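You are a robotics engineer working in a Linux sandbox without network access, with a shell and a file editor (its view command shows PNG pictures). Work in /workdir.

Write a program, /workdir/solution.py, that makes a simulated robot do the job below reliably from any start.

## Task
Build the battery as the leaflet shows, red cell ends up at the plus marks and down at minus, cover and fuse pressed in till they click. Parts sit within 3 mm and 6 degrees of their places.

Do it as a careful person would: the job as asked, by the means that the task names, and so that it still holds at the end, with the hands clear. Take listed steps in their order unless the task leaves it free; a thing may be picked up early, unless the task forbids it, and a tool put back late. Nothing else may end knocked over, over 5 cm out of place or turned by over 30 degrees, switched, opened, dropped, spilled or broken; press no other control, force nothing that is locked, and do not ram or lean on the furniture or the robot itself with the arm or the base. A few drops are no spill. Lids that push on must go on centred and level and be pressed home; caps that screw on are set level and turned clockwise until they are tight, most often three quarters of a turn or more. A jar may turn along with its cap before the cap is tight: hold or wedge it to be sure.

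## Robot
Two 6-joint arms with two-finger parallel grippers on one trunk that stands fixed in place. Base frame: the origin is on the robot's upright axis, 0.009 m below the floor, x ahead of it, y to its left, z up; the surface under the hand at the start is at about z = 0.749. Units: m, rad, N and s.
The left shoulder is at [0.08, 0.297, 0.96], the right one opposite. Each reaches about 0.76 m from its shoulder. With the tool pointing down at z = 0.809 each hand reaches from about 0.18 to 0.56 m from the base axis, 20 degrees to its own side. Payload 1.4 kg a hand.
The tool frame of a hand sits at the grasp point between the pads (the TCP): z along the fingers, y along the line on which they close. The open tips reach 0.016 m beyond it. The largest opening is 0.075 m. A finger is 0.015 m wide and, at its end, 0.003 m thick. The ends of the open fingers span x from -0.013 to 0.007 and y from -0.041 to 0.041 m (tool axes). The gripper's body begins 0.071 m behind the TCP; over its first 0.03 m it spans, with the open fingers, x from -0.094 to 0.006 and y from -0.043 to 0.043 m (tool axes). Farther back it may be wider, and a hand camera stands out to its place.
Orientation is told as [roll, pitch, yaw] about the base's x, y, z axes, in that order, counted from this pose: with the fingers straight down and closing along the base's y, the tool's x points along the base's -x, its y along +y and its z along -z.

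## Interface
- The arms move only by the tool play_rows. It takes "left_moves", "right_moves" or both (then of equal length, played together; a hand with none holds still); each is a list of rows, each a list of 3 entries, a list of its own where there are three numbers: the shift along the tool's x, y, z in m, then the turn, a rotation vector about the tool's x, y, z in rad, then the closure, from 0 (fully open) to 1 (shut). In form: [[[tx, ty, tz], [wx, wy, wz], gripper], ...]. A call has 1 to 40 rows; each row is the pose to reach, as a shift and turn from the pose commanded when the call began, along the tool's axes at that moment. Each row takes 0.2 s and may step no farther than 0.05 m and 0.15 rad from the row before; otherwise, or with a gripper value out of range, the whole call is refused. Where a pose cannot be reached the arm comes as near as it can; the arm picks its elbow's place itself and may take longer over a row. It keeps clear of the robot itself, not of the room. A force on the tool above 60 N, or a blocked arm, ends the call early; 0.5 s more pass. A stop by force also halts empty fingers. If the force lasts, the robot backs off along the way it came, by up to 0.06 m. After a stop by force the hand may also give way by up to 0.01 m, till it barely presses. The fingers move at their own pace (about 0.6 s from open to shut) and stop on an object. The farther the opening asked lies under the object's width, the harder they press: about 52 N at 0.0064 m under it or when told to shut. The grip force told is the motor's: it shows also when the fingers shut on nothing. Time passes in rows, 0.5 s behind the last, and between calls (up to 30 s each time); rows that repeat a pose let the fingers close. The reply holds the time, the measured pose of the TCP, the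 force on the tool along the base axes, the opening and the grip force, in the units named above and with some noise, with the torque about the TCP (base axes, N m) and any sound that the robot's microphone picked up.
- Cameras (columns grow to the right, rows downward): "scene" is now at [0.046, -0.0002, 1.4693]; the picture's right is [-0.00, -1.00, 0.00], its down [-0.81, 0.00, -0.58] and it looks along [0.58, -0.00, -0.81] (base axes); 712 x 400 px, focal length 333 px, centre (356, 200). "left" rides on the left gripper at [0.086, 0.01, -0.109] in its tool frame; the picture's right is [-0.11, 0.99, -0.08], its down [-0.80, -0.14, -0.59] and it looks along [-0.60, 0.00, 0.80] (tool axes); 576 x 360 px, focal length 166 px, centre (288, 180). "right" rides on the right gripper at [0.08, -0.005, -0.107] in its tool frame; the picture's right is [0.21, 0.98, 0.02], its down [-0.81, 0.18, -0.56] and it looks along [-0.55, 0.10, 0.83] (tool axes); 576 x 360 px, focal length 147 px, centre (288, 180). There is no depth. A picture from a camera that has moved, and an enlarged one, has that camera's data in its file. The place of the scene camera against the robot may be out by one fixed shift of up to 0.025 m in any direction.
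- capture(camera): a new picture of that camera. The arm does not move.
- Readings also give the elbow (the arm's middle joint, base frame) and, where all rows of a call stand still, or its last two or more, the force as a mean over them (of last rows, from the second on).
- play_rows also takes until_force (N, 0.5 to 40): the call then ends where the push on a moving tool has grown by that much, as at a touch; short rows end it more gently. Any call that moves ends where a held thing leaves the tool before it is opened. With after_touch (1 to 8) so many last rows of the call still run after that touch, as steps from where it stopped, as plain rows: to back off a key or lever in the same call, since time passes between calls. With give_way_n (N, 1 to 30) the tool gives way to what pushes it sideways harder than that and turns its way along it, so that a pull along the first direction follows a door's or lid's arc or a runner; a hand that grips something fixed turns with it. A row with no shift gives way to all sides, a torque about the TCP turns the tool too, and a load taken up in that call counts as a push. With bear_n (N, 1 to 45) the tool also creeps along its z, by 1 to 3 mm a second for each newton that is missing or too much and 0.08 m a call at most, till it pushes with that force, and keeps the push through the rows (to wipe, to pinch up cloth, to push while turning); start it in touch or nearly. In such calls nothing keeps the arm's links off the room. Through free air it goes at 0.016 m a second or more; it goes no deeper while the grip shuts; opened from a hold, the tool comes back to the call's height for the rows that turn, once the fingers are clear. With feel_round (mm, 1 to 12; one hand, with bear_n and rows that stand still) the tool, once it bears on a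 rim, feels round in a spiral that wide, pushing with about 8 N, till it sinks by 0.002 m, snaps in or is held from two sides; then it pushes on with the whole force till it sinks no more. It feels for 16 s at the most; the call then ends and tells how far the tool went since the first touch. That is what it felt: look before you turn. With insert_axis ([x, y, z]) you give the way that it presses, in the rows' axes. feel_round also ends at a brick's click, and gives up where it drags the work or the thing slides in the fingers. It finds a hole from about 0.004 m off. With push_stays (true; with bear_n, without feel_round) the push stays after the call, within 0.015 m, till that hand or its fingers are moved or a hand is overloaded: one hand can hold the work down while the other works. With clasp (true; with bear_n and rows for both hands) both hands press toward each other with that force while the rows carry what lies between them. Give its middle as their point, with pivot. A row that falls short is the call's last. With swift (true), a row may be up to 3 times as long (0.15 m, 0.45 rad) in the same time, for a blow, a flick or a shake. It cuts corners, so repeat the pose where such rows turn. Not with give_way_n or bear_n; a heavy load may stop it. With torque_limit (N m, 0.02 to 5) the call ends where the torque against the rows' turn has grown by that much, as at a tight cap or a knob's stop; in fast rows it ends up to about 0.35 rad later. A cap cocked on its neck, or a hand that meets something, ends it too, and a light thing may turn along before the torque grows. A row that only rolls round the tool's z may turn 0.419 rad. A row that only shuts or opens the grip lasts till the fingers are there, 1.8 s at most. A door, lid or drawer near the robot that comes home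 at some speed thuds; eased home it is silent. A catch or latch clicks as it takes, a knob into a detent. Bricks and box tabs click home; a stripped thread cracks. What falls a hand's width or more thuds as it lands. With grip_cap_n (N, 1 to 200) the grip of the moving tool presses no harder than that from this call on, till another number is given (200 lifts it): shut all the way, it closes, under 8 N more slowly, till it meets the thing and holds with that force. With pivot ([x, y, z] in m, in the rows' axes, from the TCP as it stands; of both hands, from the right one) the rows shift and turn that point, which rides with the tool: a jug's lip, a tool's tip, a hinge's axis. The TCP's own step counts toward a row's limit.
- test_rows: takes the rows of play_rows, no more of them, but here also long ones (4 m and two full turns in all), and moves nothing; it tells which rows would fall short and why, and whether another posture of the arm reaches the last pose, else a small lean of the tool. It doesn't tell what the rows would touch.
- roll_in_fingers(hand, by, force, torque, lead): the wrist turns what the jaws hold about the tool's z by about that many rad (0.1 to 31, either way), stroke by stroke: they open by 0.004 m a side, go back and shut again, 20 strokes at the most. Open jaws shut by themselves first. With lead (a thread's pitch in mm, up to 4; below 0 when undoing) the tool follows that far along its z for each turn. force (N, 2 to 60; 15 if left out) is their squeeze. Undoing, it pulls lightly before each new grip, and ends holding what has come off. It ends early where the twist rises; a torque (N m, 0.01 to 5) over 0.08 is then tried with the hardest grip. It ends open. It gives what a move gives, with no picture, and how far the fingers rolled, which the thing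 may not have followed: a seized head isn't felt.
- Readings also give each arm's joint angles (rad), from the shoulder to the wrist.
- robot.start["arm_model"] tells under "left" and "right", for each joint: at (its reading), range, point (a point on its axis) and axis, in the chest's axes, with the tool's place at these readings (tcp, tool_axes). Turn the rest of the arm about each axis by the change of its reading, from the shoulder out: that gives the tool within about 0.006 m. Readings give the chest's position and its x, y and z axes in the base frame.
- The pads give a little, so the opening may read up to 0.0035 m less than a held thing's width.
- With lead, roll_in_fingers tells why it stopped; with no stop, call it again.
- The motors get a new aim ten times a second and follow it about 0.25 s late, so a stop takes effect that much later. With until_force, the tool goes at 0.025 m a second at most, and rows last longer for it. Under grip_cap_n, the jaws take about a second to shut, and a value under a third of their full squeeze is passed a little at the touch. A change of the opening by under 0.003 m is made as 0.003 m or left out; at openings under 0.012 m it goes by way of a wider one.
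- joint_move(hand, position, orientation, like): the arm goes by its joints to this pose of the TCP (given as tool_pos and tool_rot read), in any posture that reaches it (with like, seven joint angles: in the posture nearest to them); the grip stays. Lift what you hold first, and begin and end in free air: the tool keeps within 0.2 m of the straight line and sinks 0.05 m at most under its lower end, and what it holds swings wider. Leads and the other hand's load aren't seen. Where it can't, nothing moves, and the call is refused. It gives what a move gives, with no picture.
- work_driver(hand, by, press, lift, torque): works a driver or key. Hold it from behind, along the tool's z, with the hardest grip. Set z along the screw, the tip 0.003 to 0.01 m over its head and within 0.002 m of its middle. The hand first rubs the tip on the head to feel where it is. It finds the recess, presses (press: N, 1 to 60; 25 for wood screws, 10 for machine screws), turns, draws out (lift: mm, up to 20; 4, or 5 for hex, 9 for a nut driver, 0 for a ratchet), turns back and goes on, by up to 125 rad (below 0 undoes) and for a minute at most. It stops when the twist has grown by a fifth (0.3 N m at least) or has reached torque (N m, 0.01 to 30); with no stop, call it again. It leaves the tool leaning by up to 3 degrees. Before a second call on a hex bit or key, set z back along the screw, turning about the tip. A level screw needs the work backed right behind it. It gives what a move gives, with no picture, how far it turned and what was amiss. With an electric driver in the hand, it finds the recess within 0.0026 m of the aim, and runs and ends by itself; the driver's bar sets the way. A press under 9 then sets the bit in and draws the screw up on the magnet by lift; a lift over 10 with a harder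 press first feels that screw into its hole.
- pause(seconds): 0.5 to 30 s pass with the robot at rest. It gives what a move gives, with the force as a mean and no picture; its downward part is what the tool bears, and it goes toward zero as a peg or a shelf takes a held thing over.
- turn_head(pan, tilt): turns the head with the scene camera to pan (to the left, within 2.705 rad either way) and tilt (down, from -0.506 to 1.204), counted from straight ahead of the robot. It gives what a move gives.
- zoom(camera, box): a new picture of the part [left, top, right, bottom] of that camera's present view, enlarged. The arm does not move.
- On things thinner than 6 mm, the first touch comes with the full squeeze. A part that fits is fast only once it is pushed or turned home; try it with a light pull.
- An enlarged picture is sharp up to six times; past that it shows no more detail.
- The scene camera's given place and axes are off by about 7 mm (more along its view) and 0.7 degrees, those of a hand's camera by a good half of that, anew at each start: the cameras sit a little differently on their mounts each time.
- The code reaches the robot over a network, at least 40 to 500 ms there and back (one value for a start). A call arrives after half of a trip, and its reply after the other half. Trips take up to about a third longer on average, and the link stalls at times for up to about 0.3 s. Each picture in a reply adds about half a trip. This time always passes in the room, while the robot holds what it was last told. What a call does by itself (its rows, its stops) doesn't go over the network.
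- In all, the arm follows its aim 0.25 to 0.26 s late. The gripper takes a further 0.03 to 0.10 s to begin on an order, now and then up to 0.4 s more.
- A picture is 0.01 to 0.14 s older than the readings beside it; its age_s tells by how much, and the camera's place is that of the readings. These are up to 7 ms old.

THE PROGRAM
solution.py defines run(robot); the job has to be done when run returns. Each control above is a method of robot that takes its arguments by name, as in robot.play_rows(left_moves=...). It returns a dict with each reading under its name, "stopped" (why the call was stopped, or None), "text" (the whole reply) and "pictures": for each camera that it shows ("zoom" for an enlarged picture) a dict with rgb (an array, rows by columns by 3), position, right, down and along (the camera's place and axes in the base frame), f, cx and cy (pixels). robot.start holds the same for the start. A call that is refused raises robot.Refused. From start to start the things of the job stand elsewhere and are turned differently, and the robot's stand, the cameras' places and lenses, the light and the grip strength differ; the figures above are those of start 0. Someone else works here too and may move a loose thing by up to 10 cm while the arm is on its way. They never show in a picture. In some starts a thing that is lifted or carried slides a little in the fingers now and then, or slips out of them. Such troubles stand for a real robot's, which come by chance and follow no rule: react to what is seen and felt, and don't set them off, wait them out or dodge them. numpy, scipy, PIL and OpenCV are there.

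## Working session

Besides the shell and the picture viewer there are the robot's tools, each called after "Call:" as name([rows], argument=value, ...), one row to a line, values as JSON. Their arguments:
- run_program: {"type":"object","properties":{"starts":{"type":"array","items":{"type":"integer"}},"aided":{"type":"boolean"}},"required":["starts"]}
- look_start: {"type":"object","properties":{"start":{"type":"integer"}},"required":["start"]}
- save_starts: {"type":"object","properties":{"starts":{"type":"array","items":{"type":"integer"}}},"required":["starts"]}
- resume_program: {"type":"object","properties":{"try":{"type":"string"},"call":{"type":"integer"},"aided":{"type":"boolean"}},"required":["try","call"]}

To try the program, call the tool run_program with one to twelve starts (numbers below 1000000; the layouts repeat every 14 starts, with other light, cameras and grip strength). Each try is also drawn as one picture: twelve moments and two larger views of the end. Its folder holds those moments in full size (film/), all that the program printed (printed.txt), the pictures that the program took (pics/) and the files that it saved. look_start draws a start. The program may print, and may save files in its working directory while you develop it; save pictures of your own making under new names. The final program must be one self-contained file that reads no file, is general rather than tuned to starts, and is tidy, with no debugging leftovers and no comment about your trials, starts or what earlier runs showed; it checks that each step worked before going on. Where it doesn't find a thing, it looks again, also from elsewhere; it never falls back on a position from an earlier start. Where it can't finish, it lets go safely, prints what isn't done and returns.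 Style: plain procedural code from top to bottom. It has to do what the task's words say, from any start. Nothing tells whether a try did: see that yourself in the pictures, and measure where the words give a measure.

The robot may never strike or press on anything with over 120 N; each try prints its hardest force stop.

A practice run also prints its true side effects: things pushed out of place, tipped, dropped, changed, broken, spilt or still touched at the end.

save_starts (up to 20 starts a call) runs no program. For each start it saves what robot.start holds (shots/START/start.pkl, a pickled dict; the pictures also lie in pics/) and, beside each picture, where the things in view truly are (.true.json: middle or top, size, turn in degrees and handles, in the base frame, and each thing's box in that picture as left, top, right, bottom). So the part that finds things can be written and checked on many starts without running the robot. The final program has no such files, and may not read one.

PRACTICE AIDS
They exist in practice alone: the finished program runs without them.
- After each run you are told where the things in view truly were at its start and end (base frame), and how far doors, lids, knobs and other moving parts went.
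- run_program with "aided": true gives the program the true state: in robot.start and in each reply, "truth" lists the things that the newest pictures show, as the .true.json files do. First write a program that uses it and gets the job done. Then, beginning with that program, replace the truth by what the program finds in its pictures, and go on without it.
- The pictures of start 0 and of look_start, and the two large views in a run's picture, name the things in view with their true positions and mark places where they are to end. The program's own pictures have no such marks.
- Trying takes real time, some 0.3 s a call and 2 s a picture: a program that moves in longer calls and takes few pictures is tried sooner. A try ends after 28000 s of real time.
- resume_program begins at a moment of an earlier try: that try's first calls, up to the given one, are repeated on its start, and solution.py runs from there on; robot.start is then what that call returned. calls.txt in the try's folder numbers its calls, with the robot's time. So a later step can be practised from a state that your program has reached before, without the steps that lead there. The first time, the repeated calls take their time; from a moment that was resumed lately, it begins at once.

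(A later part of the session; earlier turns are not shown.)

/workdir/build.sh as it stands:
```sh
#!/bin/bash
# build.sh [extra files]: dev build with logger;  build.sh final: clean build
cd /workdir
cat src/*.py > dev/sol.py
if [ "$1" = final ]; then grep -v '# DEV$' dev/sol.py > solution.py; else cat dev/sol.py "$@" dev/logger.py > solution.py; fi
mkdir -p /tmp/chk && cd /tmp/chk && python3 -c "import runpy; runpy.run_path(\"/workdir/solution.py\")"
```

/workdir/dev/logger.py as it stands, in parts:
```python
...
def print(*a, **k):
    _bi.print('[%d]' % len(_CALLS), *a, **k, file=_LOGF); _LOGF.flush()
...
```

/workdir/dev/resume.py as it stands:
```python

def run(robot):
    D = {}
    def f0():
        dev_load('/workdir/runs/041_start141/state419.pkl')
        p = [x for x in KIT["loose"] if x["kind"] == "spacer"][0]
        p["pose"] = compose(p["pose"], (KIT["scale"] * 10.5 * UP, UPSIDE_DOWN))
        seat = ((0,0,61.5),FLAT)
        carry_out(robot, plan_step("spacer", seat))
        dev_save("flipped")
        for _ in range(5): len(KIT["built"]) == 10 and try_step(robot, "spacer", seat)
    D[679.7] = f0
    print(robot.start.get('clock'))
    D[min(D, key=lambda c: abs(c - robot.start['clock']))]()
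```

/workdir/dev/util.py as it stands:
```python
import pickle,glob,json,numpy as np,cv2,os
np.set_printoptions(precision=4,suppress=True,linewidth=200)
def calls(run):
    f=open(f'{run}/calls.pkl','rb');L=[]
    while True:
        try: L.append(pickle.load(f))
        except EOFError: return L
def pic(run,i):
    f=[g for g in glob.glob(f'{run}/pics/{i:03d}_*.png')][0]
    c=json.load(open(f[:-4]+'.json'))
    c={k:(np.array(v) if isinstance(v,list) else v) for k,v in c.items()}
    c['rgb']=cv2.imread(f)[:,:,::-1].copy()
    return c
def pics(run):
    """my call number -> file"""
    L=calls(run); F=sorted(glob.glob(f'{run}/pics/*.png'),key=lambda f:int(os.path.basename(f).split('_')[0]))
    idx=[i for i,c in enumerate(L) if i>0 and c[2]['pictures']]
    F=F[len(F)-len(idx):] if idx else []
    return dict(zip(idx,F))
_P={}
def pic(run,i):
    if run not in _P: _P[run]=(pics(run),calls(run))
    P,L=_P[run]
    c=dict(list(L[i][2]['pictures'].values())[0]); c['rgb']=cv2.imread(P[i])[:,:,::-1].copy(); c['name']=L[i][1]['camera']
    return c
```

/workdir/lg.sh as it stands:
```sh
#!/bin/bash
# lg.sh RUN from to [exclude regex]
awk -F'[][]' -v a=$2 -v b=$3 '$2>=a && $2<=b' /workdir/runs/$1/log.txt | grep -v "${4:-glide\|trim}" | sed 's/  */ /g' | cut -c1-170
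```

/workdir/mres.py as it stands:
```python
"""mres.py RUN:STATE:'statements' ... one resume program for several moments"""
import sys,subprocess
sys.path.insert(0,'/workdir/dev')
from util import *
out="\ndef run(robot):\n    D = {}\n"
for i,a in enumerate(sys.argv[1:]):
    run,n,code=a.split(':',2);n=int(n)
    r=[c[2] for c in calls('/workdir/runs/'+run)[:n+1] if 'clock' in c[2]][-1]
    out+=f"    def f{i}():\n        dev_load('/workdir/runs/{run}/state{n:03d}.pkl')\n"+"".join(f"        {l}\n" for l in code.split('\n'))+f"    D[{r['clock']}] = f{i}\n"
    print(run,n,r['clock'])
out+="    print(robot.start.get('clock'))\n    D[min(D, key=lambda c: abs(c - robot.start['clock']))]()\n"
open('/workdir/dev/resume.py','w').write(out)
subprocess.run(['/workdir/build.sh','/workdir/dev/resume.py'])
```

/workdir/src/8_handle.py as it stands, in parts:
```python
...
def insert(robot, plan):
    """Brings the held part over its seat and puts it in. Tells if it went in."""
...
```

```bash
cd /workdir && sed -n 40,48p dev/logger.py; cp runs/045_start164/state387.pkl runs/045_start164/state416.pkl; python3 mres.py '045_start164:416:ARM["right"]["opening"]=0.032
renew_aims(robot)
ARM["right"]["width"]=0.0173
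print(set_opening(robot,"right",0.032))
print(set_opening(robot,"right",0.023))
pose = backed(true_pose("right"))
move(robot, "right", pose, shifted(pose, 0.02 * UP), speed=0.05, free=False)
go_to_rest(robot,"right")
try_step(robot,"cell",((-11,22,36.6),UPSIDE_DOWN))' '045_start163:488:try_step(robot,"cover",((0,0,18.0),FLAT))
try_step(robot,"cover",((0,0,18.0),FLAT))'
```

```text
    extra = ('grip change', ((compose(invert(true_pose(holder)), part['pose'])[0] - part['grip'][0]) * 1000).round(1)) if holder else ()
    print('fit', part['kind'], *stats, 'moved', ((part['pose'][0] - before[0][0]) * 1000).round(1), np.degrees(turn_vector(d[1])).round(1), *extra, (ARM[views[-1]['camera']]['local'] * 1000).round())
def dev_save(name):
    _pickle.dump((ARM, {k: v for k, v in KIT.items() if k != 'last_fit'}), open('state%03d.pkl' % len(_CALLS), 'wb')); print('STATE', name)
def dev_load(path):
    a, k = _pickle.load(open(path, 'rb')); ARM.update(a); KIT.update({'failed': [], 'clicks': 0}); KIT.update(k)
import sys as _sys
_close_views = close_views
def close_views(robot, cameras, part, point, marks=()):
045_start164 416 630.5
045_start163 488 773.8
```

Call:
resume_program(try="045_start163", call=488)

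```text
start 163: the program ran to its end; ended at 914 s after 80 calls; force stops 0; side effects: pack board was pushed out of place; picture: runs/046_start163/film.png
truly, at the start (base frame, m): battery cell middle [0.428, -0.014, 0.791], turned 145.0 degrees; battery cell middle [0.429, 0.058, 0.791], turned -161.0 degrees; battery cell middle [0.445, 0.157, 0.791], turned -125.0 degrees; battery cell middle [0.432, 0.188, 0.791], turned 80.0 degrees; battery cell middle [0.485, 0.048, 0.791], turned 112.0 degrees; battery cell middle [0.468, 0.096, 0.791], turned -22.0 degrees; battery cell middle [0.486, 0.171, 0.791], turned -93.0 degrees; battery cell middle [0.505, 0.01, 0.791], turned 50.0 degrees; battery cell middle [0.534, 0.068, 0.791], turned 111.0 degrees; battery cell middle [0.547, 0.097, 0.791], turned -2.0 degrees; cell spacer middle [0.497, -0.271, 0.775], turned 83.0 degrees; contact board middle [0.599, -0.293, 0.771], turned 129.0 degrees; battery cover middle [0.643, 0.032, 0.785], turned 101.0 degrees; blade fuse middle [0.398, -0.336, 0.76], turned 143.0 degrees; blue t-shirt middle [0.567, 0.404, 0.776], its own corners (two of the hem, then the upper outer ends) [[0.489, 0.406, 0.746], [0.562, 0.408, 0.746], [0.606, 0.298, 0.746], [0.522, 0.485, 0.746]], the middle of its top edge [0.649, 0.371, 0.75], 20% lying open; battery base middle [0.539, -0.088, 0.771], turned -97.0 degrees
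truly, at the end (base frame, m): battery cell middle [0.388, -0.053, 0.795], turned 121.0 degrees; battery cell middle [0.391, -0.031, 0.795], turned -141.0 degrees; battery cell middle [0.365, -0.05, 0.795], turned -145.0 degrees; battery cell middle [0.363, -0.073, 0.795], turned 86.0 degrees; battery cell middle [0.382, -0.098, 0.795], turned 105.0 degrees; battery cell middle [0.38, -0.121, 0.795], turned 0.0 degrees; battery cell middle [0.368, -0.028, 0.795], turned -115.0 degrees; battery cell middle [0.385, -0.076, 0.795], turned 87.0 degrees; battery cell middle [0.357, -0.118, 0.795], turned -52.0 degrees; cell spacer middle [0.374, -0.074, 0.83], turned 83.0 degrees; contact board middle [0.373, -0.074, 0.837], turned -97.0 degrees; battery cover middle [0.374, -0.074, 0.816], turned 83.0 degrees; blade fuse middle [0.233, -0.317, 0.76], turned 143.0 degrees; folded blue t-shirt middle [0.449, -0.554, 0.797], turned -96.0 degrees; folded blue t-shirt middle [0.45, -0.553, 0.776], turned -95.0 degrees; folded blue t-shirt middle [0.453, -0.561, 0.755], turned -98.0 degrees
real s 245 cpu 8
```

Call:
resume_program(try="045_start164", call=416)

```text
start 164: the program ran to its end; ended at 643 s after 14 calls; force stops 0; side effects: pack board was pushed out of place; picture: runs/047_start164/film.png
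truly, at the start (base frame, m): battery cell middle [0.383, 0.028, 0.791], turned 6.0 degrees; battery cell middle [0.401, 0.058, 0.791], turned -117.0 degrees; battery cell middle [0.393, 0.136, 0.791], turned -128.0 degrees; battery cell middle [0.414, 0.25, 0.778], turned -144.0 degrees; battery cell middle [0.46, 0.001, 0.791], turned -16.0 degrees; battery cell middle [0.447, 0.085, 0.791], turned -168.0 degrees; battery cell middle [0.446, 0.137, 0.791], turned 66.0 degrees; battery cell middle [0.495, 0.009, 0.791], turned -114.0 degrees; battery cell middle [0.494, 0.06, 0.791], turned 118.0 degrees; battery cell middle [0.538, 0.131, 0.791], turned -10.0 degrees; cell spacer middle [0.486, -0.303, 0.773], turned 76.0 degrees; contact board middle [0.596, -0.278, 0.771], turned -89.0 degrees; battery cover middle [0.606, 0.084, 0.797], turned 106.0 degrees; blade fuse middle [0.422, -0.229, 0.76], turned 70.0 degrees; blue t-shirt middle [0.483, 0.398, 0.776], its own corners (two of the hem, then the upper outer ends) [[0.405, 0.39, 0.746], [0.478, 0.401, 0.746], [0.536, 0.298, 0.746], [0.428, 0.472, 0.746]], the middle of its top edge [0.568, 0.376, 0.75], 20% lying open; battery base middle [0.52, -0.094, 0.771], turned -89.0 degrees
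truly, at the end (base frame, m): battery cell middle [0.392, -0.077, 0.795], turned -24.0 degrees; battery cell middle [0.391, -0.054, 0.795], turned -74.0 degrees; battery cell middle [0.252, 0.134, 0.791], turned -128.0 degrees; battery cell middle [0.368, -0.055, 0.795], turned -167.0 degrees; battery cell middle [0.37, -0.1, 0.795], turned -10.0 degrees; battery cell middle [0.393, -0.099, 0.795], turned -137.0 degrees; battery cell middle [0.394, -0.122, 0.795], turned 8.0 degrees; battery cell middle [0.37, -0.078, 0.795], turned -125.0 degrees; battery cell middle [0.394, -0.145, 0.795], turned 151.0 degrees; battery cell middle [0.371, -0.146, 0.795], turned -8.0 degrees; cell spacer middle [0.35, -0.303, 0.773], turned 76.0 degrees; contact board middle [0.459, -0.278, 0.771], turned -88.0 degrees; battery cover middle [0.466, 0.085, 0.797], turned 106.0 degrees; blade fuse middle [0.285, -0.23, 0.76], turned 70.0 degrees; blue t-shirt middle [0.483, 0.398, 0.776], its own corners (two of the hem, then the upper outer ends) [[0.405, 0.39, 0.746], [0.478, 0.401, 0.746], [0.536, 0.298, 0.746], [0.428, 0.472, 0.746]], the middle of its top edge [0.568, 0.376, 0.75], 20% lying open; folded blue t-shirt middle [0.493, -0.567, 0.797], turned -89.0 degrees
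real s 19 cpu 2
```

```bash
cd /workdir && ./lg.sh 046_start163 0 200 | cut -c1-140 | head -40;  ./lg.sh 047_start164 0 200 | cut -c1-140 | head
```

```text
[0] 774.4
[3] PLAN cover right 14.4 False 0 38 0.071 [ 50. 122. 26.] [ 58. 160. 26.]
[6] fit cover s73/98 s79/95 r110/126 r7/13 moved [ 1.7 -0.4 -0.4] [-0.1 0.8 -0.1] [-4. -2. 2. 0. -5. -1.]
[12] at grasp [ 1.8 -1.2 -0.9]
[13] gripped 0.071 0.0715 [ 1.9 -1.2 -0.8]
[18] slid [-1. 0. -1.] 0.0
[18] fit cover s53/92 s45/48 l109/115 l63/122 r106/122 r8/9 moved [-1.2 0.4 1.9] [-0.4 -0.6 0.1] grip change [-1. -0.2 -1.8] [-0. -4. 2. 2. 
[26] PLAN cover right 6.6 True 0 20 0.027 [ 56. 161. 26.] [ 0. 0. 18.]
[29] fit cover s116/176 s80/136 r162/206 r29/57 moved [ 1.3 -0.1 -0.8] [-0.4 0.8 0.1] [-2. -4. 6. 7. 0. -2.]
[31] at grasp [-1.6 -0.8 0.1]
[32] gripped 0.0259 0.0269 [-1.4 -0.9 0.2]
[37] slid [ 0. 0. -1.] 0.0
[37] fit cover s31/35 s100/164 l137/157 l274/333 r61/78 r53/102 moved [ 0. 0. -0.3] [ 0.1 -0.1 0.7] grip change [ 0.2 0. -0.9] [-1. -4. 1. 3
[41] slid [ 0. -0. 0.] 0.0
[41] fit cover s21/31 s92/138 l171/198 l255/312 r116/130 r46/116 moved [ 0.3 0. -0.2] [ 0.1 0.1 -0. ] grip change [-0. 0.1 0.6] [ 3. -6. 5. 
[48] entering [0.4 0. 1.7]
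[49] lowered 2 [ -0.3 1.1 -45. ] 0
[50] lowered 2 [ 0.4 -0.2 -19.9] 0
[51] lowered 2 [-1.1 -0.2 -1.1] 0
[51] let go True 0.0259
[58] fit cover s157/195 s149/149 l155/202 l226/226 r155/202 r181/181 moved [-0.3 1. 1.3] [ 0. 0.3 -0.2] [-1. -1. 9. -8. 0. -5.]
[58] SEATED cover [-0.4 0.9 1.3] [ 0.3 -0. ]
[61] fit cover s113/140 s60/60 r162/179 r61/61 moved [ 0.5 0.3 -2.1] [0.2 0.5 0.1] [-1. -5. 10. -5. -5. 0.]
[67] press 5 [-0.7 0.3 -0.4] [-1.4 -0.1 2.6] 0.01
[68] press 10 [-1.3 1. -0. ] [0.5 0.5 4.8] 0.01
[69] press 15 [-1.3 0.8 0.6] [0.3 0. 9.9] 0.01
[70] press 20 [-1. 0.6 1.4] [-1.6 -0.8 15.9] 0.01
[71] TEXT heard: snap
[71] press 25 [-0.8 1.4 2.7] [ 0.9 -0.1 21.2] 0.01
[72] press 30 [0.7 2. 4.4] [ 0. -0.7 25.7] 0.01
[73] press 35 [1.7 3.1 8.7] [ 0.5 -0.3 31.1] 0.01
[73] pressed 40 1 -1.0
[80] fit cover s151/193 s149/149 l151/200 l226/226 r157/200 r179/179 moved [-0.7 0.8 0.1] [ 0. 0.4 -0.2] [ 0. -2. 9. -8. 0. -5.]
[80] SEATED cover [-0.7 0.7 0.1] [ 0.4 -0. ]
[0] 630.5
[3] 0.0286
[4] 0.0226
[9] lost cell [-21. 105. 32.]
[11] found cell [-10. 21. 36.] [ 0. -0. -1.] 45 11 0.33
[14] fit cell s48/56 s238/320 l21/43 l260/305 r28/43 r223/284 moved [ 0. -0.5 0.5] [ 0.1 -0.5 0. ] [ 1. -10. 4. -1. 0. 1.]
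[14] SEATED cell [-0. -0.4 -0.5] [-0.5 -0.1]
```

```bash
cd /workdir && python3 - <<'E'
import sys,glob,re; sys.path.insert(0,'/workdir/dev')
from util import *
for d,rng in (('046_start163',range(66,76)),('045_start165',range(627,640))):
    C=calls('/workdir/runs/'+d)
    for i in rng:
        r=C[i][2]
        print(i,C[i][0],[r.get(k) for k in ('right_tool_pos','right_tool_rot','right_wrist_force','right_width','right_joint angles')])
E
grep -h "press 5[05] \|press 45 " runs/04[15]_*/log.txt | sed 's/  */ /g'
```

```text
66 play_rows [[0.3762, -0.0747, 0.8729], [-0.007, 0.019, -0.096], [-2.8, -1.0, 1.5], 0.01, [0.548, 0.658, 0.0, 1.381, 1.124, 1.564, 0.644]]
67 play_rows [[0.3767, -0.0749, 0.8729], [-0.007, 0.018, -0.096], [-1.4, -0.1, 2.6], 0.01, [0.548, 0.656, 0.0, 1.381, 1.122, 1.567, 0.644]]
68 play_rows [[0.3772, -0.0756, 0.8725], [-0.009, 0.016, -0.098], [0.5, 0.5, 4.8], 0.01, [0.548, 0.658, 0.0, 1.381, 1.121, 1.569, 0.644]]
69 play_rows [[0.3772, -0.0753, 0.8719], [-0.011, 0.016, -0.096], [0.3, 0.0, 9.9], 0.01, [0.548, 0.658, 0.0, 1.382, 1.119, 1.569, 0.644]]
70 play_rows [[0.3769, -0.0751, 0.8711], [-0.011, 0.016, -0.096], [-1.6, -0.8, 15.9], 0.01, [0.548, 0.66, 0.0, 1.382, 1.119, 1.571, 0.644]]
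71 play_rows [[0.3768, -0.0759, 0.8697], [-0.012, 0.016, -0.096], [0.9, -0.1, 21.2], 0.01, [0.548, 0.661, 0.0, 1.386, 1.115, 1.571, 0.644]]
72 play_rows [[0.3753, -0.0764, 0.8681], [-0.017, 0.021, -0.098], [0.0, -0.7, 25.7], 0.01, [0.548, 0.663, 0.0, 1.391, 1.114, 1.571, 0.646]]
73 play_rows [[0.3745, -0.0774, 0.8638], [-0.024, 0.03, -0.098], [0.5, -0.3, 31.1], 0.01, [0.548, 0.674, 0.0, 1.393, 1.114, 1.573, 0.646]]
74 play_rows [[0.3758, -0.0742, 0.8721], [-0.007, 0.018, -0.094], [-0.7, -1.2, 6.0], 0.01, [0.55, 0.656, 0.0, 1.384, 1.119, 1.566, 0.644]]
75 play_rows [[0.3758, -0.0742, 0.8721], [-0.007, 0.018, -0.094], [-0.6, -1.5, 5.6], 0.01, [0.55, 0.658, 0.0, 1.384, 1.119, 1.566, 0.644]]
627 play_rows [[0.379, -0.115, 0.8901], [0.033, 0.03, 0.113], [-2.9, -1.3, 2.5], 0.0088, [0.466, 0.588, 0.0, 1.426, 1.145, 1.531, 0.354]]
628 play_rows [[0.3795, -0.1152, 0.8903], [0.033, 0.028, 0.111], [0.6, 0.2, 2.8], 0.0088, [0.466, 0.586, 0.0, 1.426, 1.143, 1.531, 0.354]]
629 play_rows [[0.3799, -0.1149, 0.8898], [0.031, 0.026, 0.112], [-0.1, 0.2, 4.9], 0.0088, [0.466, 0.588, 0.0, 1.428, 1.14, 1.532, 0.354]]
630 play_rows [[0.3802, -0.1151, 0.889], [0.03, 0.026, 0.112], [-0.3, -0.5, 9.8], 0.0088, [0.466, 0.59, 0.0, 1.428, 1.14, 1.534, 0.354]]
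631 play_rows [[0.3801, -0.1147, 0.8882], [0.03, 0.028, 0.112], [-1.4, -0.1, 16.1], 0.0088, [0.466, 0.592, 0.0, 1.428, 1.138, 1.532, 0.354]]
632 play_rows [[0.3801, -0.1146, 0.8874], [0.03, 0.028, 0.112], [-1.0, -0.6, 21.3], 0.0088, [0.466, 0.593, 0.0, 1.428, 1.136, 1.534, 0.354]]
633 play_rows [[0.3791, -0.1151, 0.8861], [0.03, 0.032, 0.112], [-1.0, -1.1, 26.7], 0.0088, [0.466, 0.593, 0.0, 1.433, 1.134, 1.532, 0.354]]
634 play_rows [[0.3779, -0.1153, 0.8817], [0.028, 0.044, 0.112], [-0.8, -0.8, 30.3], 0.0088, [0.466, 0.606, 0.0, 1.436, 1.133, 1.531, 0.354]]
635 play_rows [[0.3797, -0.1111, 0.8852], [0.049, 0.031, 0.11], [0.9, 0.5, 7.8], 0.0088, [0.468, 0.599, 0.0, 1.429, 1.127, 1.515, 0.358]]
636 joint_move [[0.3796, -0.1111, 0.8854], [0.049, 0.033, 0.11], [0.6, 0.6, 7.8], 0.0088, [0.468, 0.597, 0.0, 1.429, 1.127, 1.513, 0.358]]
637 joint_move [[0.3794, -0.1106, 0.8861], [0.051, 0.031, 0.11], [1.4, 0.6, 4.8], 0.0088, [0.468, 0.597, 0.0, 1.429, 1.127, 1.513, 0.358]]
638 play_rows [[0.3796, -0.111, 0.8863], [0.051, 0.033, 0.11], [0.7, 0.4, 3.4], 0.0088, [0.466, 0.597, 0.0, 1.429, 1.129, 1.511, 0.358]]
639 play_rows [[0.3797, -0.1109, 0.8863], [0.051, 0.031, 0.11], [0.7, 0.3, 3.6], 0.0088, [0.466, 0.595, 0.0, 1.429, 1.127, 1.513, 0.358]]
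[622] press 45 [ 2.4 -2.4 15.6] [-1.9 -1. 40.7] 0.0099
[659] press 45 [ 0.9 0.4 14.1] [-1. 0.5 41.1] 0.0093
[660] press 50 [ 0.9 0.7 14.6] [-0.4 -0.1 45.8] 0.0093
[552] press 45 [ 2. 3.1 12.7] [-0.7 -0.8 40.6] 0.0084
[553] press 50 [ 2.5 3.1 13.1] [-1.1 -1.2 45.5] 0.0084
[571] press 45 [3. 2.6 9. ] [ 0. -1.3 41.2] 0.0089
[572] press 50 [3.2 2.5 9.2] [-0.4 -1.6 43.9] 0.0089
[670] press 45 [ 1.7 -4. 11.4] [-0.4 -0.6 40.1] 0.0097
[549] press 45 [2.3 2.2 9.2] [-0.9 -0.4 39.6] 0.0084
[550] press 50 [2.3 2.1 9.7] [-1.6 0.1 44.8] 0.0084
[551] press 55 [ 2.2 2.5 10.3] [-2.6 -1.8 49.3] 0.0084
[620] press 45 [ 1.4 -0.5 12.4] [-1.1 0.1 41.6] 0.0083
[806] press 45 [-0.7 -2.3 14.8] [-0.7 -0.1 40.2] 0.0083
```

```bash
cd /workdir && cat build.sh; cat src/1_geometry.py | sed -n 1,193p; cat src/6_find.py
```

```text
#!/bin/bash
# build.sh [extra files]: dev build with logger;  build.sh final: clean build
cd /workdir
cat src/*.py > dev/sol.py
if [ "$1" = final ]; then grep -v '# DEV$' dev/sol.py > solution.py; else cat dev/sol.py "$@" dev/logger.py > solution.py; fi
mkdir -p /tmp/chk && cd /tmp/chk && python3 -c "import runpy; runpy.run_path(\"/workdir/solution.py\")"
"""Builds the e-bike battery of the leaflet: ten cells, spacer, contact board, cover and fuse.

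The kit board is drawn into easy reach by its handles and pushed back at the end. Its printed label
serves to calibrate the cameras and the arms. Every part is measured before it is taken, again in the
fingers, and once more in its place.

Shapes of the kit are given in its own millimetres and scaled by what is measured; all else is in
metres and radians in the base frame. A pose is a pair (position, rotation matrix).
"""
import functools
import itertools

import cv2
import numpy as np
from scipy.optimize import least_squares
from scipy.spatial import ConvexHull
from scipy.spatial.distance import cdist
from scipy.spatial.transform import Rotation

# ---------------------------------------------------------------- the robot

SIDE = {"left": 1.0, "right": -1.0}
OTHER = {"left": "right", "right": "left"}
UP = np.array([0.0, 0.0, 1.0])
DOWN = np.diag([-1.0, 1.0, -1.0])
UPPER_ARM, FOREARM, WRIST, CRANK = 0.264, 0.2523, 0.074, 0.2402
WRIST_IN_TOOL = np.array([-0.044, 0.0, -0.1663])
JOINT_LOW = np.array([-2.5, -1.5, 0.6, -1.48, -1.45, -1.98])
JOINT_HIGH = np.array([2.5, 2.0, 2.9, 1.48, 1.45, 1.98])
JOINT_STIFFNESS = np.array([80.0, 80.0, 80.0, 10.0, 10.0, 10.0])
JOINT_DROOP = np.array([0, 0.0015, 0.0038, 0, 0, 0])
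JOINT_GIVE = np.array([0, 0.0006, 0.002, 0.009, 0.016, 0])
FULL_OPENING = 0.075
WORK_HEIGHT = 0.757    # roughly; the hands' cameras measure it
TIP = np.array([0.0, 0.0, 0.017])

ARM = {}    # for each hand: its aim, its readings and its calibration
KIT = {}    # the board's pose and scale, the scene camera, and what is known of the parts


# ---------------------------------------------------------------- geometry

def rx(a):
    c, s = np.cos(a), np.sin(a)
    return np.array([[1, 0, 0], [0, c, -s], [0, s, c]])


def ry(a):
    c, s = np.cos(a), np.sin(a)
    return np.array([[c, 0, s], [0, 1, 0], [-s, 0, c]])


def rz(a):
    c, s = np.cos(a), np.sin(a)
    return np.array([[c, -s, 0], [s, c, 0], [0, 0, 1]])


def turn(vector):
    return cv2.Rodrigues(np.array(vector, float))[0]


def turn_vector(R):
    return Rotation.from_matrix(R).as_rotvec()


def norm(v):
    return float(np.linalg.norm(v))


def unit(v):
    return np.asarray(v, float) / max(norm(v), 1e-12)


def wrap(a, period=2 * np.pi):
    return (a + period / 2) % period - period / 2


def heading(v):
    return np.arctan2(v[1], v[0])


def compose(a, b):
    return a[0] + a[1] @ b[0], a[1] @ b[1]


def invert(a):
    return -a[1].T @ a[0], a[1].T


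def shifted(pose, by):
    return pose[0] + by, pose[1]


def between(a, b, t):
    return a[0] + t * (b[0] - a[0]), a[1] @ turn(t * turn_vector(a[1].T @ b[1]))


def tool_axes(bearing, lean=0.0, roll=0.0):
    """Fingers down, leaning so that they point toward the bearing, and rolled about their own line."""
    return rz(bearing) @ ry(-lean) @ rz(roll) @ DOWN


def shoulder(hand):
    return np.array([0.06, 0.3 * SIDE[hand], 0.96])


def forward(hand, q):
    a, b, c = q[1], q[1] + q[2] - CRANK, q[1] + q[2] + q[3]
    out = 0.02 + UPPER_ARM * np.sin(a) + FOREARM * np.sin(b) + WRIST * np.sin(c)
    up = UPPER_ARM * np.cos(a) + FOREARM * np.cos(b) + WRIST * np.cos(c)
    R = rz(q[0]) @ ry(c) @ rx(q[4]) @ rz(q[5])
    return shoulder(hand) + rz(q[0]) @ [out, 0, up] - R @ WRIST_IN_TOOL, R


def inverse(hand, pose):
    """Joint angles for a pose; beyond the reach they come out with a straight elbow."""
    w = pose[0] + pose[1] @ WRIST_IN_TOOL - shoulder(hand)
    bearing = heading(w)
    M = rz(-bearing) @ pose[1]
    c = np.arctan2(M[0, 2], M[2, 2]) % (2 * np.pi)
    M = ry(-c) @ M
    out, up = np.hypot(w[0], w[1]) - 0.02 - WRIST * np.sin(c), w[2] - WRIST * np.cos(c)
    bend = np.arccos(np.clip((out ** 2 + up ** 2 - UPPER_ARM ** 2 - FOREARM ** 2) / (2 * UPPER_ARM * FOREARM), -1, 1))
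    a = np.arctan2(out, up) - np.arctan2(FOREARM * np.sin(bend), UPPER_ARM + FOREARM * np.cos(bend))
    return np.array([bearing, a, bend + CRANK, c - a - bend - CRANK,
                     np.arctan2(-M[1, 2], M[2, 2]), np.arctan2(-M[0, 1], M[0, 0])])


def joint_margin(q):
    return min((q - JOINT_LOW).min(), (JOINT_HIGH - q).min())


def jacobian(hand, q, point=(0, 0, 0)):
    """Shift of a point given in the tool frame, and turn of the tool, for each joint (6 x 6)."""
    p, R = forward(hand, q)
    columns = []
    for d in np.eye(6) * 1e-5:
        p1, R1 = forward(hand, q + d)
        W = R1 @ R.T
        columns.append(np.r_[p1 - p + (R1 - R) @ point, W[2, 1], W[0, 2], W[1, 0]] / 1e-5)
    return np.array(columns).T


def weight_torques(q):
    c = q[1] + q[2] + q[3]
    hand = 0.5 * (ry(c) @ rx(q[4]))[:, 2]
    pitch = 0.96 * np.sin(c) + hand[0]
    elbow = pitch + 4.9 * np.sin(q[1] + q[2] - CRANK)
    return np.array([0, elbow + 8.2 * np.sin(q[1]), elbow, pitch, -hand[1] * np.cos(c), 0])


def joint_error(q, errors):
    """How far the links lie from the motors' readings: the errors of the zeros, and the give under weight."""
    return errors[:6] + JOINT_DROOP + JOINT_GIVE * weight_torques(q)


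def reading_shift(q, errors):
    """The readings make up for most of the shift that the wrist's zeros cause, though less as the elbow straightens."""
    shift = errors[6:9] + [0.004 + 0.228 * errors[3], 0.16 * errors[4], -0.041 * errors[3]]
    return shift / (1 + (20 * shift @ rz(q[0])[:, 0] / max(q[2] - CRANK, 0.3)) ** 2)


def stooped(hand, pose, way=1):
    """The pose with the tilt of the arm's mount added, or taken off."""
    return compose((0.96 * UP, turn((0.0026 * SIDE[hand] * way, -0.014 * way, 0))), shifted(pose, -0.96 * UP))


def link_pose(hand, q, errors):
    links = inverse(hand, shifted(forward(hand, q), reading_shift(q, errors))) + joint_error(q, errors)
    return stooped(hand, forward(hand, links))


def true_pose(hand, q=None):
    """Where the tool is at these readings of the motors, or at the present ones."""
    arm = ARM[hand]
    return link_pose(hand, (arm["q"] if q is None else q) + arm["local"], arm["errors"])


def motor_angles(hand, pose):
    errors = ARM[hand]["errors"]
    q = inverse(hand, stooped(hand, pose, -1))
    if q[2] < CRANK + 0.01:
        return q
    pose = forward(hand, q - joint_error(q - errors[:6], errors))
    for _ in range(2):
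        q = inverse(hand, shifted(pose, -reading_shift(q, errors)))
    return q - ARM[hand]["local"]


def reachable(hand, pose):
    return joint_margin(motor_angles(hand, pose)) > 0


# ---------------------------------------------------------------- finding and measuring the parts

FLAT, ON_SIDE, ON_END, UPSIDE_DOWN = np.eye(3), ry(np.pi / 2), rx(np.pi / 2), ry(np.pi)
FACES = {"cell": [FLAT, UPSIDE_DOWN, ON_SIDE], "spacer": [FLAT, UPSIDE_DOWN, ry(2.85)], "contact board": [FLAT, UPSIDE_DOWN],
         "cover": [FLAT, ON_SIDE, ON_END, UPSIDE_DOWN, ry(2.77)], "fuse": [ON_SIDE, UPSIDE_DOWN, FLAT, ON_END]}
ON_RAILS = ("spacer", "contact board")
SEARCH = {"cell": (4, 2.0, 26), "spacer": (14, 2.2, 46), "contact board": (20, 2.2, 42), "cover": (18, 3.0, 48),
          "fuse": (4, 1.0, 7)}    # the size of the patch of colour, and the step and span of the search around it
SEARCH_ORDER = [("spacer", 2), ("contact board", 2), ("cell", 8), ("cover", 8), ("spacer", 10), ("contact board", 10),
                ("fuse", 12)]    # with the number of places to try
LYING = (0.003, 0.003, 0.0003, 0.01, 0.01, 0.08)    # how far a part may be from where it is thought to be
PROPPED = (0.004, 0.004, 0.003, 0.06, 0.06, 0.08)
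STANDING_PROUD = (0.0007, 0.0007, 0.006, 0.02, 0.02, 0.015)
ASKEW = (0.004, 0.004, 0.004, 0.15, 0.15, 0.15)
IN_FINGERS = (0.003, 0.0006, 0.003, 0.015, 0.08, 0.015)
HEAD_SWAY = np.array([0.0005] * 3 + [0.001] * 3)
JOINT_SWAY = np.array([0.003, 0.003, 0.004, 0.006, 0.006, 0.006])


def screens(view, parts):
    return fixtures(sunk=1.5) + solids_of(parts) + [solid for hand in ARM for solid in arm_solids(hand, view["camera"])]


def visible_outline(view, part):
    outline = part_outline(part, within(part["pose"], view["pose"][0]))
    return outline, ~hidden(view["pose"][0], at(part["pose"], outline[:, :3]), screens(view, others(part) + [part]))


def visible_marks(view, part=None):
    """The outlines by which a camera is set right: the board's landmarks, and the spacer or cover once it is on."""
    eye = view["pose"][0]
    outline = np.vstack([placed(landmarks(view), KIT["board"])]
                        + [placed(part_outline(top, within(top["pose"], eye)), top["pose"]) for top in built("cover") or built("spacer")])
    return outline, ~hidden(eye, outline[:, :3], screens(view, others(part) + [part] * bool(part)))


def fit_part(views, part, spread, reaches=(6, 4, 3, 2), slack=False, holder=None):
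    """Fits the part's pose to the pictures; pose and spread are in the base frame, or in that of the hand that holds it.

    With slack, the cameras are set right as well. Gives the pose, the corrections of the arms' joints, and the
    numbers of the part's outline points that were met and missed. The holder's own camera doesn't judge the distance.
    """
    pieces = []
    for k, view in enumerate(views):
        pieces += [(k, True, *visible_outline(view, part))] + ([(k, False, *visible_marks(view, part))] if slack else [])
    grip = holder and compose(invert(true_pose(holder)), part["pose"])

    def model(x):
        pose, moved, farther = nudged(part["pose"], x), list(views), np.zeros((len(views), 3))
        for k, y in enumerate(x[7:].reshape(-1, 6)):
            camera = views[k]["camera"]
            if camera == "scene":
                moved[k] = dict(views[k], pose=nudged(views[k]["pose"], y))
                continue
            tool = true_pose(camera, views[k]["q"] + y)
            moved[k] = dict(views[k], pose=hand_camera(camera, tool))
            if camera == holder:
                pose = compose(tool, compose((x[:3], turn(x[3:6])), grip))
                farther[k] = x[6] * unit(middle_of(part) - views[k]["pose"][0])
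        return [(moved[k], placed(outline, shifted(pose, farther[k])) if own else outline, seen) for k, own, outline, seen in pieces]

    sways = [HEAD_SWAY if view["camera"] == "scene" else JOINT_SWAY for view in views if slack]
    x, _, shown, hits = fit_edges(model, np.concatenate([spread, [0.01], *sways]), reaches)
    own = np.concatenate([np.full(len(outline), own) for _, own, outline, _ in pieces])
    pose = compose((x[:3], turn(x[3:6])), grip) if holder else nudged(part["pose"], x)
    corrections = {view["camera"]: y for view, y in zip(views, x[7:].reshape(-1, 6)) if view["camera"] in ARM}
    return pose, corrections, (hits & own).sum(), (shown & own & ~hits).sum()


def likeness(colours, kind):
    """How much these colours are like that of this kind of part."""
    r, g, b = np.moveaxis(colours + 12, -1, 0)
    if kind == "cell":
        return np.minimum((g - r) / (g + r), 0.5) * (b - r > 0.4 * (g - r)) * (b - r < 1.45 * (g - r))
    if kind == "cover":
        return -np.log(np.clip(colours.max(-1), 40, 150))
    if kind == "contact board":
        return np.maximum((g - np.maximum(r, b)) / (g + b), -0.03)
    return (r - g) / (r + g) if kind == "spacer" else (b - g) / (b + g + 60)


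def usual_likeness(view, solid, kind, percentile=60):
    """The likeness of the colour that prevails where the solid is seen."""
    colours = view["image"][covered(view, [solid], 0)]
    return np.percentile(likeness(colours[::1 + len(colours) // 2000], kind), percentile) if len(colours) else 0.0


def covered(view, solids, margin):
    """The pixels that these solids take up."""
    mask = np.zeros(view["image"].shape[:2], np.uint8)
    for solid in solids:
        cv2.fillConvexPoly(mask, cv2.convexHull(np.clip(project(view, solid), -9999, 9999).astype(np.int32)), 1)
    return cv2.dilate(mask, np.ones((2 * margin + 1,) * 2, np.uint8)) > 0


def likely_places(views, kind, size, height):
    """A grid at this height (mm) over board and table: its points, and how each stands out in the kind's colour."""
    u, v = np.meshgrid(np.arange(-300, 420, 2.0), np.arange(-540, 600, 2.0))
    points = at(KIT["board"], np.stack([u, v, 0 * u], -1))
    points[..., 2] = floor_height(points) + height * KIT["scale"]
    in_reach = np.any([np.linalg.norm(points - shoulder(hand), axis=-1) < 0.68 for hand in SIDE], 0) & (points[..., 0] > 0.15)
    odds = np.where((np.abs(u) < 155) & (np.abs(v) < 315), 1.0, 0.6 * in_reach)
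    values = []
    for view in views:
        blur = size * KIT["scale"] * view["f"] / norm(view["pose"][0] - KIT["board"][0])
        image = likeness(view["image"], kind)
        if kind == "fuse":
            image = np.maximum(image - float(usual_likeness(views[0], at(KIT["board"], BOARD), kind)), 0)
        else:
            hands = [solid for hand in ARM for solid in hand_solids(hand, true_pose(hand)) if view["camera"] == "scene"]
            image[covered(view, fixtures()[:2] * (kind != "cell") + solids_of(others(None)) + hands, 3)] = np.median(image)
        image = cv2.GaussianBlur(image, (0, 0), blur)
        window = np.ones((2 * int(4 * blur) + 1,) * 2, np.uint8)
        background = cv2.morphologyEx(image, cv2.MORPH_OPEN, window)
        image -= 3 * cv2.dilate(background, window) if kind == "fuse" else background
        pixels = project(view, points)
        values.append(sample(image, pixels) * in_picture(view, pixels, 3 * blur))
    return points.reshape(-1, 3), (odds * np.max(values, 0)).ravel()


def try_poses(view, part, places, face, step):
    """The part in its likeliest poses with its middle at one of the places, on this face and turned any way."""
    middle = SOLIDS[part["kind"]][0].mean(0)
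    eye, found = view["pose"][0], []
    turns = np.radians(np.arange(0, 360 if abs(face[2, 2]) < 0.99 else 5 if part["kind"] == "cell" else 180, 5))
    for R in [rz(angle) @ face for angle in turns]:
        pose = at((places.mean(0), R), -middle), R
        outline = placed(part_outline(dict(part, pose=pose), within(pose, eye)), pose)
        outline = outline[~hidden(eye, outline[:, :3], solids_of([dict(part, pose=pose)]))][::2]
        across = np.cross(outline[:, 3:6], unit(eye - pose[0]))
        across *= 0.7 * step * KIT["scale"] / (np.linalg.norm(across, axis=1, keepdims=True) + 1e-9)
        across = project(view, outline[:, :3] + across) - project(view, outline[:, :3])
        pixels = project(view, outline[:, :3] + (places - places.mean(0))[:, None])
        scores = (contrast(view, outline, pixels, across) - 0.3).sum(1)
        found.append((scores.max(), shifted(pose, places[scores.argmax()] - places.mean(0))))
    poses = [pose for _, pose in sorted(found, key=lambda f: -f[0])]
    return [dict(part, pose=pose) for pose in poses[:3] + [pose for pose in poses if pose[1][:, 2] @ poses[0][1][:, 2] < -0.8][:1]]


def flipped(part):
    return part["kind"] not in ("cell", "fuse") and part["pose"][1][2, 2] < -0.5


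def spread_of(part):
    return PROPPED if part["kind"] in ON_RAILS or part.get("propped") else LYING


def laid_flat(part):
    """The pose of the part lying squarely on what is under it."""
    kind, R, middle = part["kind"], part["pose"][1], middle_of(part)
    up = R[:, np.abs(R[2]).argmax()] if kind != "cell" or abs(R[2, 2]) > 0.7 else unit(UP - R[2, 2] * R[:, 2])
    R = turn(np.cross(up * np.sign(up[2]), UP)) @ R
    middle[2] = floor_height(middle, kind == "cell" and abs(R[2, 2]) > 0.7) + resting_height(kind, R) * KIT["scale"]
    return at((middle, R), -SOLIDS[kind][0].mean(0)), R


def has_its_colour(views, part):
    """The fuse is bluer than all around it, the cover darker than what is lit beside it, the contact board's back all green."""
    kind, middle = part["kind"], middle_of(part)
    view, square = best_view(views, middle), corners((-1, -1, 0), (1, 1, 0))
    own = usual_likeness(view, solids_of([part])[0], kind)
    part["excess"] = own - usual_likeness(view, middle + 0.09 * square, kind, 20)  # DEV
    if kind == "fuse":
        return own > 0.04 + max(usual_likeness(views[0], at(KIT["board"], BOARD), kind), usual_likeness(view, middle + 0.025 * square, kind))
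    if kind == "contact board" and flipped(part):
        return usual_likeness(view, solids_of([part])[1], kind, 30) > 0.6 * own > 0
    return kind != "cover" or own > 0.15 + usual_likeness(view, middle + 0.09 * square, kind, 20)


def showing(views, point):
    """The views that have the point in their picture, the nearest first."""
    return sorted((view for view in views if in_picture(view, project(view, point))), key=lambda view: norm(view["pose"][0] - point))


def checked(views, part, sides=()):
    """The part with its pose refined from above and also scored from the side, or None if it is not there."""
    spread = spread_of(part)
    if spread is LYING:
        part["pose"] = laid_flat(part)
    pose, _, met, missed = fit_part([best_view(views, part["pose"][0])], part, spread, (5, 4, 3, 3))
    part["pose"] = pose
    if met < max(20, (4 if part["kind"] in ON_RAILS else 1.7) * missed) or not has_its_colour(views, part):
        return None
    spine = np.outer(np.arange(-27, 28, 6), UP)
    if any(cdist(at(pose, spine), at(other["pose"], spine)).min() < 0.009 for other in others(part) if other["kind"] == part["kind"]):
        return None
    sides = showing(sides, middle_of(part))
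    more = fit_part(sides[:1], part, spread, (9, 4, 3, 3))[2:] if sides and part["kind"] != "cell" else (0, 0)
    part.update(met=met + more[0], missed=missed + more[1])
    return part


def resting_height(kind, R):
    """How high (mm) the middle of the part's main body is when it lies turned so."""
    heights = [(solid @ R.T)[:, 2] for solid in SOLIDS[kind]]
    return heights[0].mean() - np.concatenate(heights).min()


def best_view(views, point):
    return min(views, key=lambda view: np.abs(project(view, point) / view["image"].shape[1::-1] - 0.5).max())


def find_part(views, sides, kind, tries):
    """One more part of this kind than those that are known, or None."""
    size, step, span = SEARCH[kind]
    level = resting_height(kind, FACES[kind][0])
    points, values = likely_places(views, kind, size, level)
    u, v = np.meshgrid(*[np.arange(-span, span, step)] * 2)
    found = []
    for _ in range(tries):
        peak = points[values.argmax()]
        values[np.linalg.norm(points - peak, axis=1) < 1.3 * span * KIT["scale"]] = 0
        view = best_view(views, peak)
        for rank, face in enumerate(FACES[kind]):
            height = resting_height(kind, face) + (6 if kind in ON_RAILS and face is FLAT else 0)
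            places = on_level(view, project(view, peak), peak[2] + (height - level) * KIT["scale"])
            places = places + np.c_[u.ravel(), v.ravel(), 0 * u.ravel()] * KIT["scale"]
            places[:, 2] = floor_height(places, kind == "cell" and face is not ON_SIDE) + height * KIT["scale"]
            guess = {"kind": kind, "doubt": 15 * rank if kind == "fuse" else 30 * (kind != "cell" and face[2, 2] < -0.5),
                     "propped": 0.5 < abs(face[2, 2]) < 0.99}
            found += [checked(views, part, sides) for part in try_poses(view, guess, places, face, step)]
            best = max(filter(None, found), key=lambda part: part["met"] - 2 * part["missed"] - part["doubt"], default=None)
            sure = best is not None and best["met"] > (2.5 if kind == "cell" else 4) * best["missed"]
            if sure and kind == "cell" and face is UPSIDE_DOWN:
                break
        if sure:
            break
    return best


def find_prop(views, part):
    """A lying cell may rest on something with one end or both. That shows only from the side."""
    ends, eye, fits = at(part["pose"], [-32 * UP, 32 * UP]), views[0]["pose"][0], []
    for rises in [*itertools.product((0, 12, 24), repeat=2), (0, 38), (38, 0)]:
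        a, b = ends + (eye - ends) * (0.001 * np.array(rises) / (eye - ends)[:, 2])[:, None]
        across = unit(np.cross(UP, b - a))
        part["pose"] = (a + b) / 2, np.c_[np.cross(across, unit(b - a)), across, unit(b - a)]
        pose, _, met, missed = fit_part(views, part, PROPPED if any(rises) else LYING, (8, 4, 3, 3))
        fits.append(((met - missed) / (met + missed + 20) - 0.08 * any(rises), pose, any(rises)))
    print("props", np.round([f[0] for f in fits], 2))  # DEV
    _, part["pose"], part["propped"] = max(fits, key=lambda fit: fit[0])


def forget(part):
    for name in ("loose", "built"):
        KIT[name] = [other for other in KIT[name] if other is not part]


def missing(kind):
    return sum(part["kind"] == kind for part in others(None)) < (len(POCKETS) if kind == "cell" else 1)


def align_board(view):
    """Follows a small shift of the board in a picture from the head. Tells if its landmarks were met."""
    outline = landmarks(view)
    seen = visible_marks(view)[1][:len(outline)]
    x, _, shown, hits = fit_edges(lambda x: [(view, placed(outline, slid(KIT["board"], x)), seen)], (0.003, 0.003, 0.01), (10, 4, 3, 2))
    put_board(slid(KIT["board"], x))
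    return hits.sum() > 0.55 * shown.sum()


def correct_arm(view, correction):
    hand = view["camera"]
    ARM[hand]["local"] = ARM[hand]["local"] + correction
    view["pose"] = hand_camera(hand, true_pose(hand, view["q"]))


def align_hand(view, parts=()):
    """Sets a hand's camera right by what it sees of the board and of these parts, if that is enough."""
    pieces = [visible_marks(view)]
    for part in parts:
        outline, seen = visible_outline(view, part)
        pieces.append((placed(outline, part["pose"]), seen))
    hand, (outline, seen), fits = view["camera"], map(np.concatenate, zip(*pieces)), []
    if (seen & in_picture(view, project(view, outline[:, :3]))).sum() < 50:
        return
    for reach in (0.03, 0.1):
        x, _, shown, hits = fit_edges(lambda x: [(dict(view, pose=hand_camera(hand, true_pose(hand, view["q"] + x))), outline, seen)],
                                      2 * JOINT_SWAY, (np.clip(reach * view["f"], 9, 60), 7, 4, 3, 2))
        fits.append((hits.sum() * (1 - reach), x))
        if hits.sum() > 0.8 * shown.sum():
            break
    correct_arm(view, max(fits, key=lambda fit: fit[0])[1])


def survey(robot, wide):
    """Pictures from the head of the board and its surroundings, or, if wide, of all the table within reach."""
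    tiles = [(0, 0), (0, 215), (0, -215)] + wide * [(u, v) for u in (0, 250) for v in range(-430, 431, 215) if u or abs(v) > 215]
    views = [look(robot, "scene", at(KIT["board"], corners((u - 240, v - 150, 0), (u + 190, v + 150, 0)))) for u, v in tiles]
    return views if align_board(views[0]) else None


def side_views(robot):
    """Pictures of the board from the resting hands."""
    views = [look(robot, hand, at(KIT["board"], [(u, side * v, z) for u in (-120, 140) for v in (0, 270) for z in (0, 70)]))
             for hand, side in SIDE.items()]
    for view in views:
        align_hand(view)
    return views


def seek_missing(views, sides, searches=SEARCH_ORDER):
    for kind, tries in searches:
        while missing(kind):
            part = find_part(views, sides, kind, tries)
            if part is None:
                break
            if kind == "cell" and abs(part["pose"][1][2, 2]) < 0.7:
                find_prop([best_view(views, middle_of(part)), *showing(sides, middle_of(part))], part)
            KIT["loose"].append(part)
            print("found", kind, within(KIT["board"], middle_of(part)).round(), part["pose"][1][:, 2].round(2), part["met"], part["missed"], round(part["excess"], 2))  # DEV


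def take_stock(robot, wide=False):
    """Brings the list of loose parts up to date: the known ones are checked, the missing ones sought."""
    views = survey(robot, wide) or (find_board(robot) and survey(robot, wide))
    if not views:
        return False
    for part in list(KIT["loose"]):
        if checked(views, part) is None:
            print("lost", part["kind"], within(KIT["board"], middle_of(part)).round())  # DEV
            forget(part)
    if any(map(missing, SOLIDS)):
        seek_missing(views, side_views(robot) + KIT.pop("near_views", []))
    return True
```

```bash
cd /workdir && ./build.sh && rm -rf dev/src_c11a && cp -r src dev/src_c11a; df -h /workdir | tail -1; du -sh runs
```

```text
/dev/vda        252G  9.4G   72G  12% /
7.6G	runs
```

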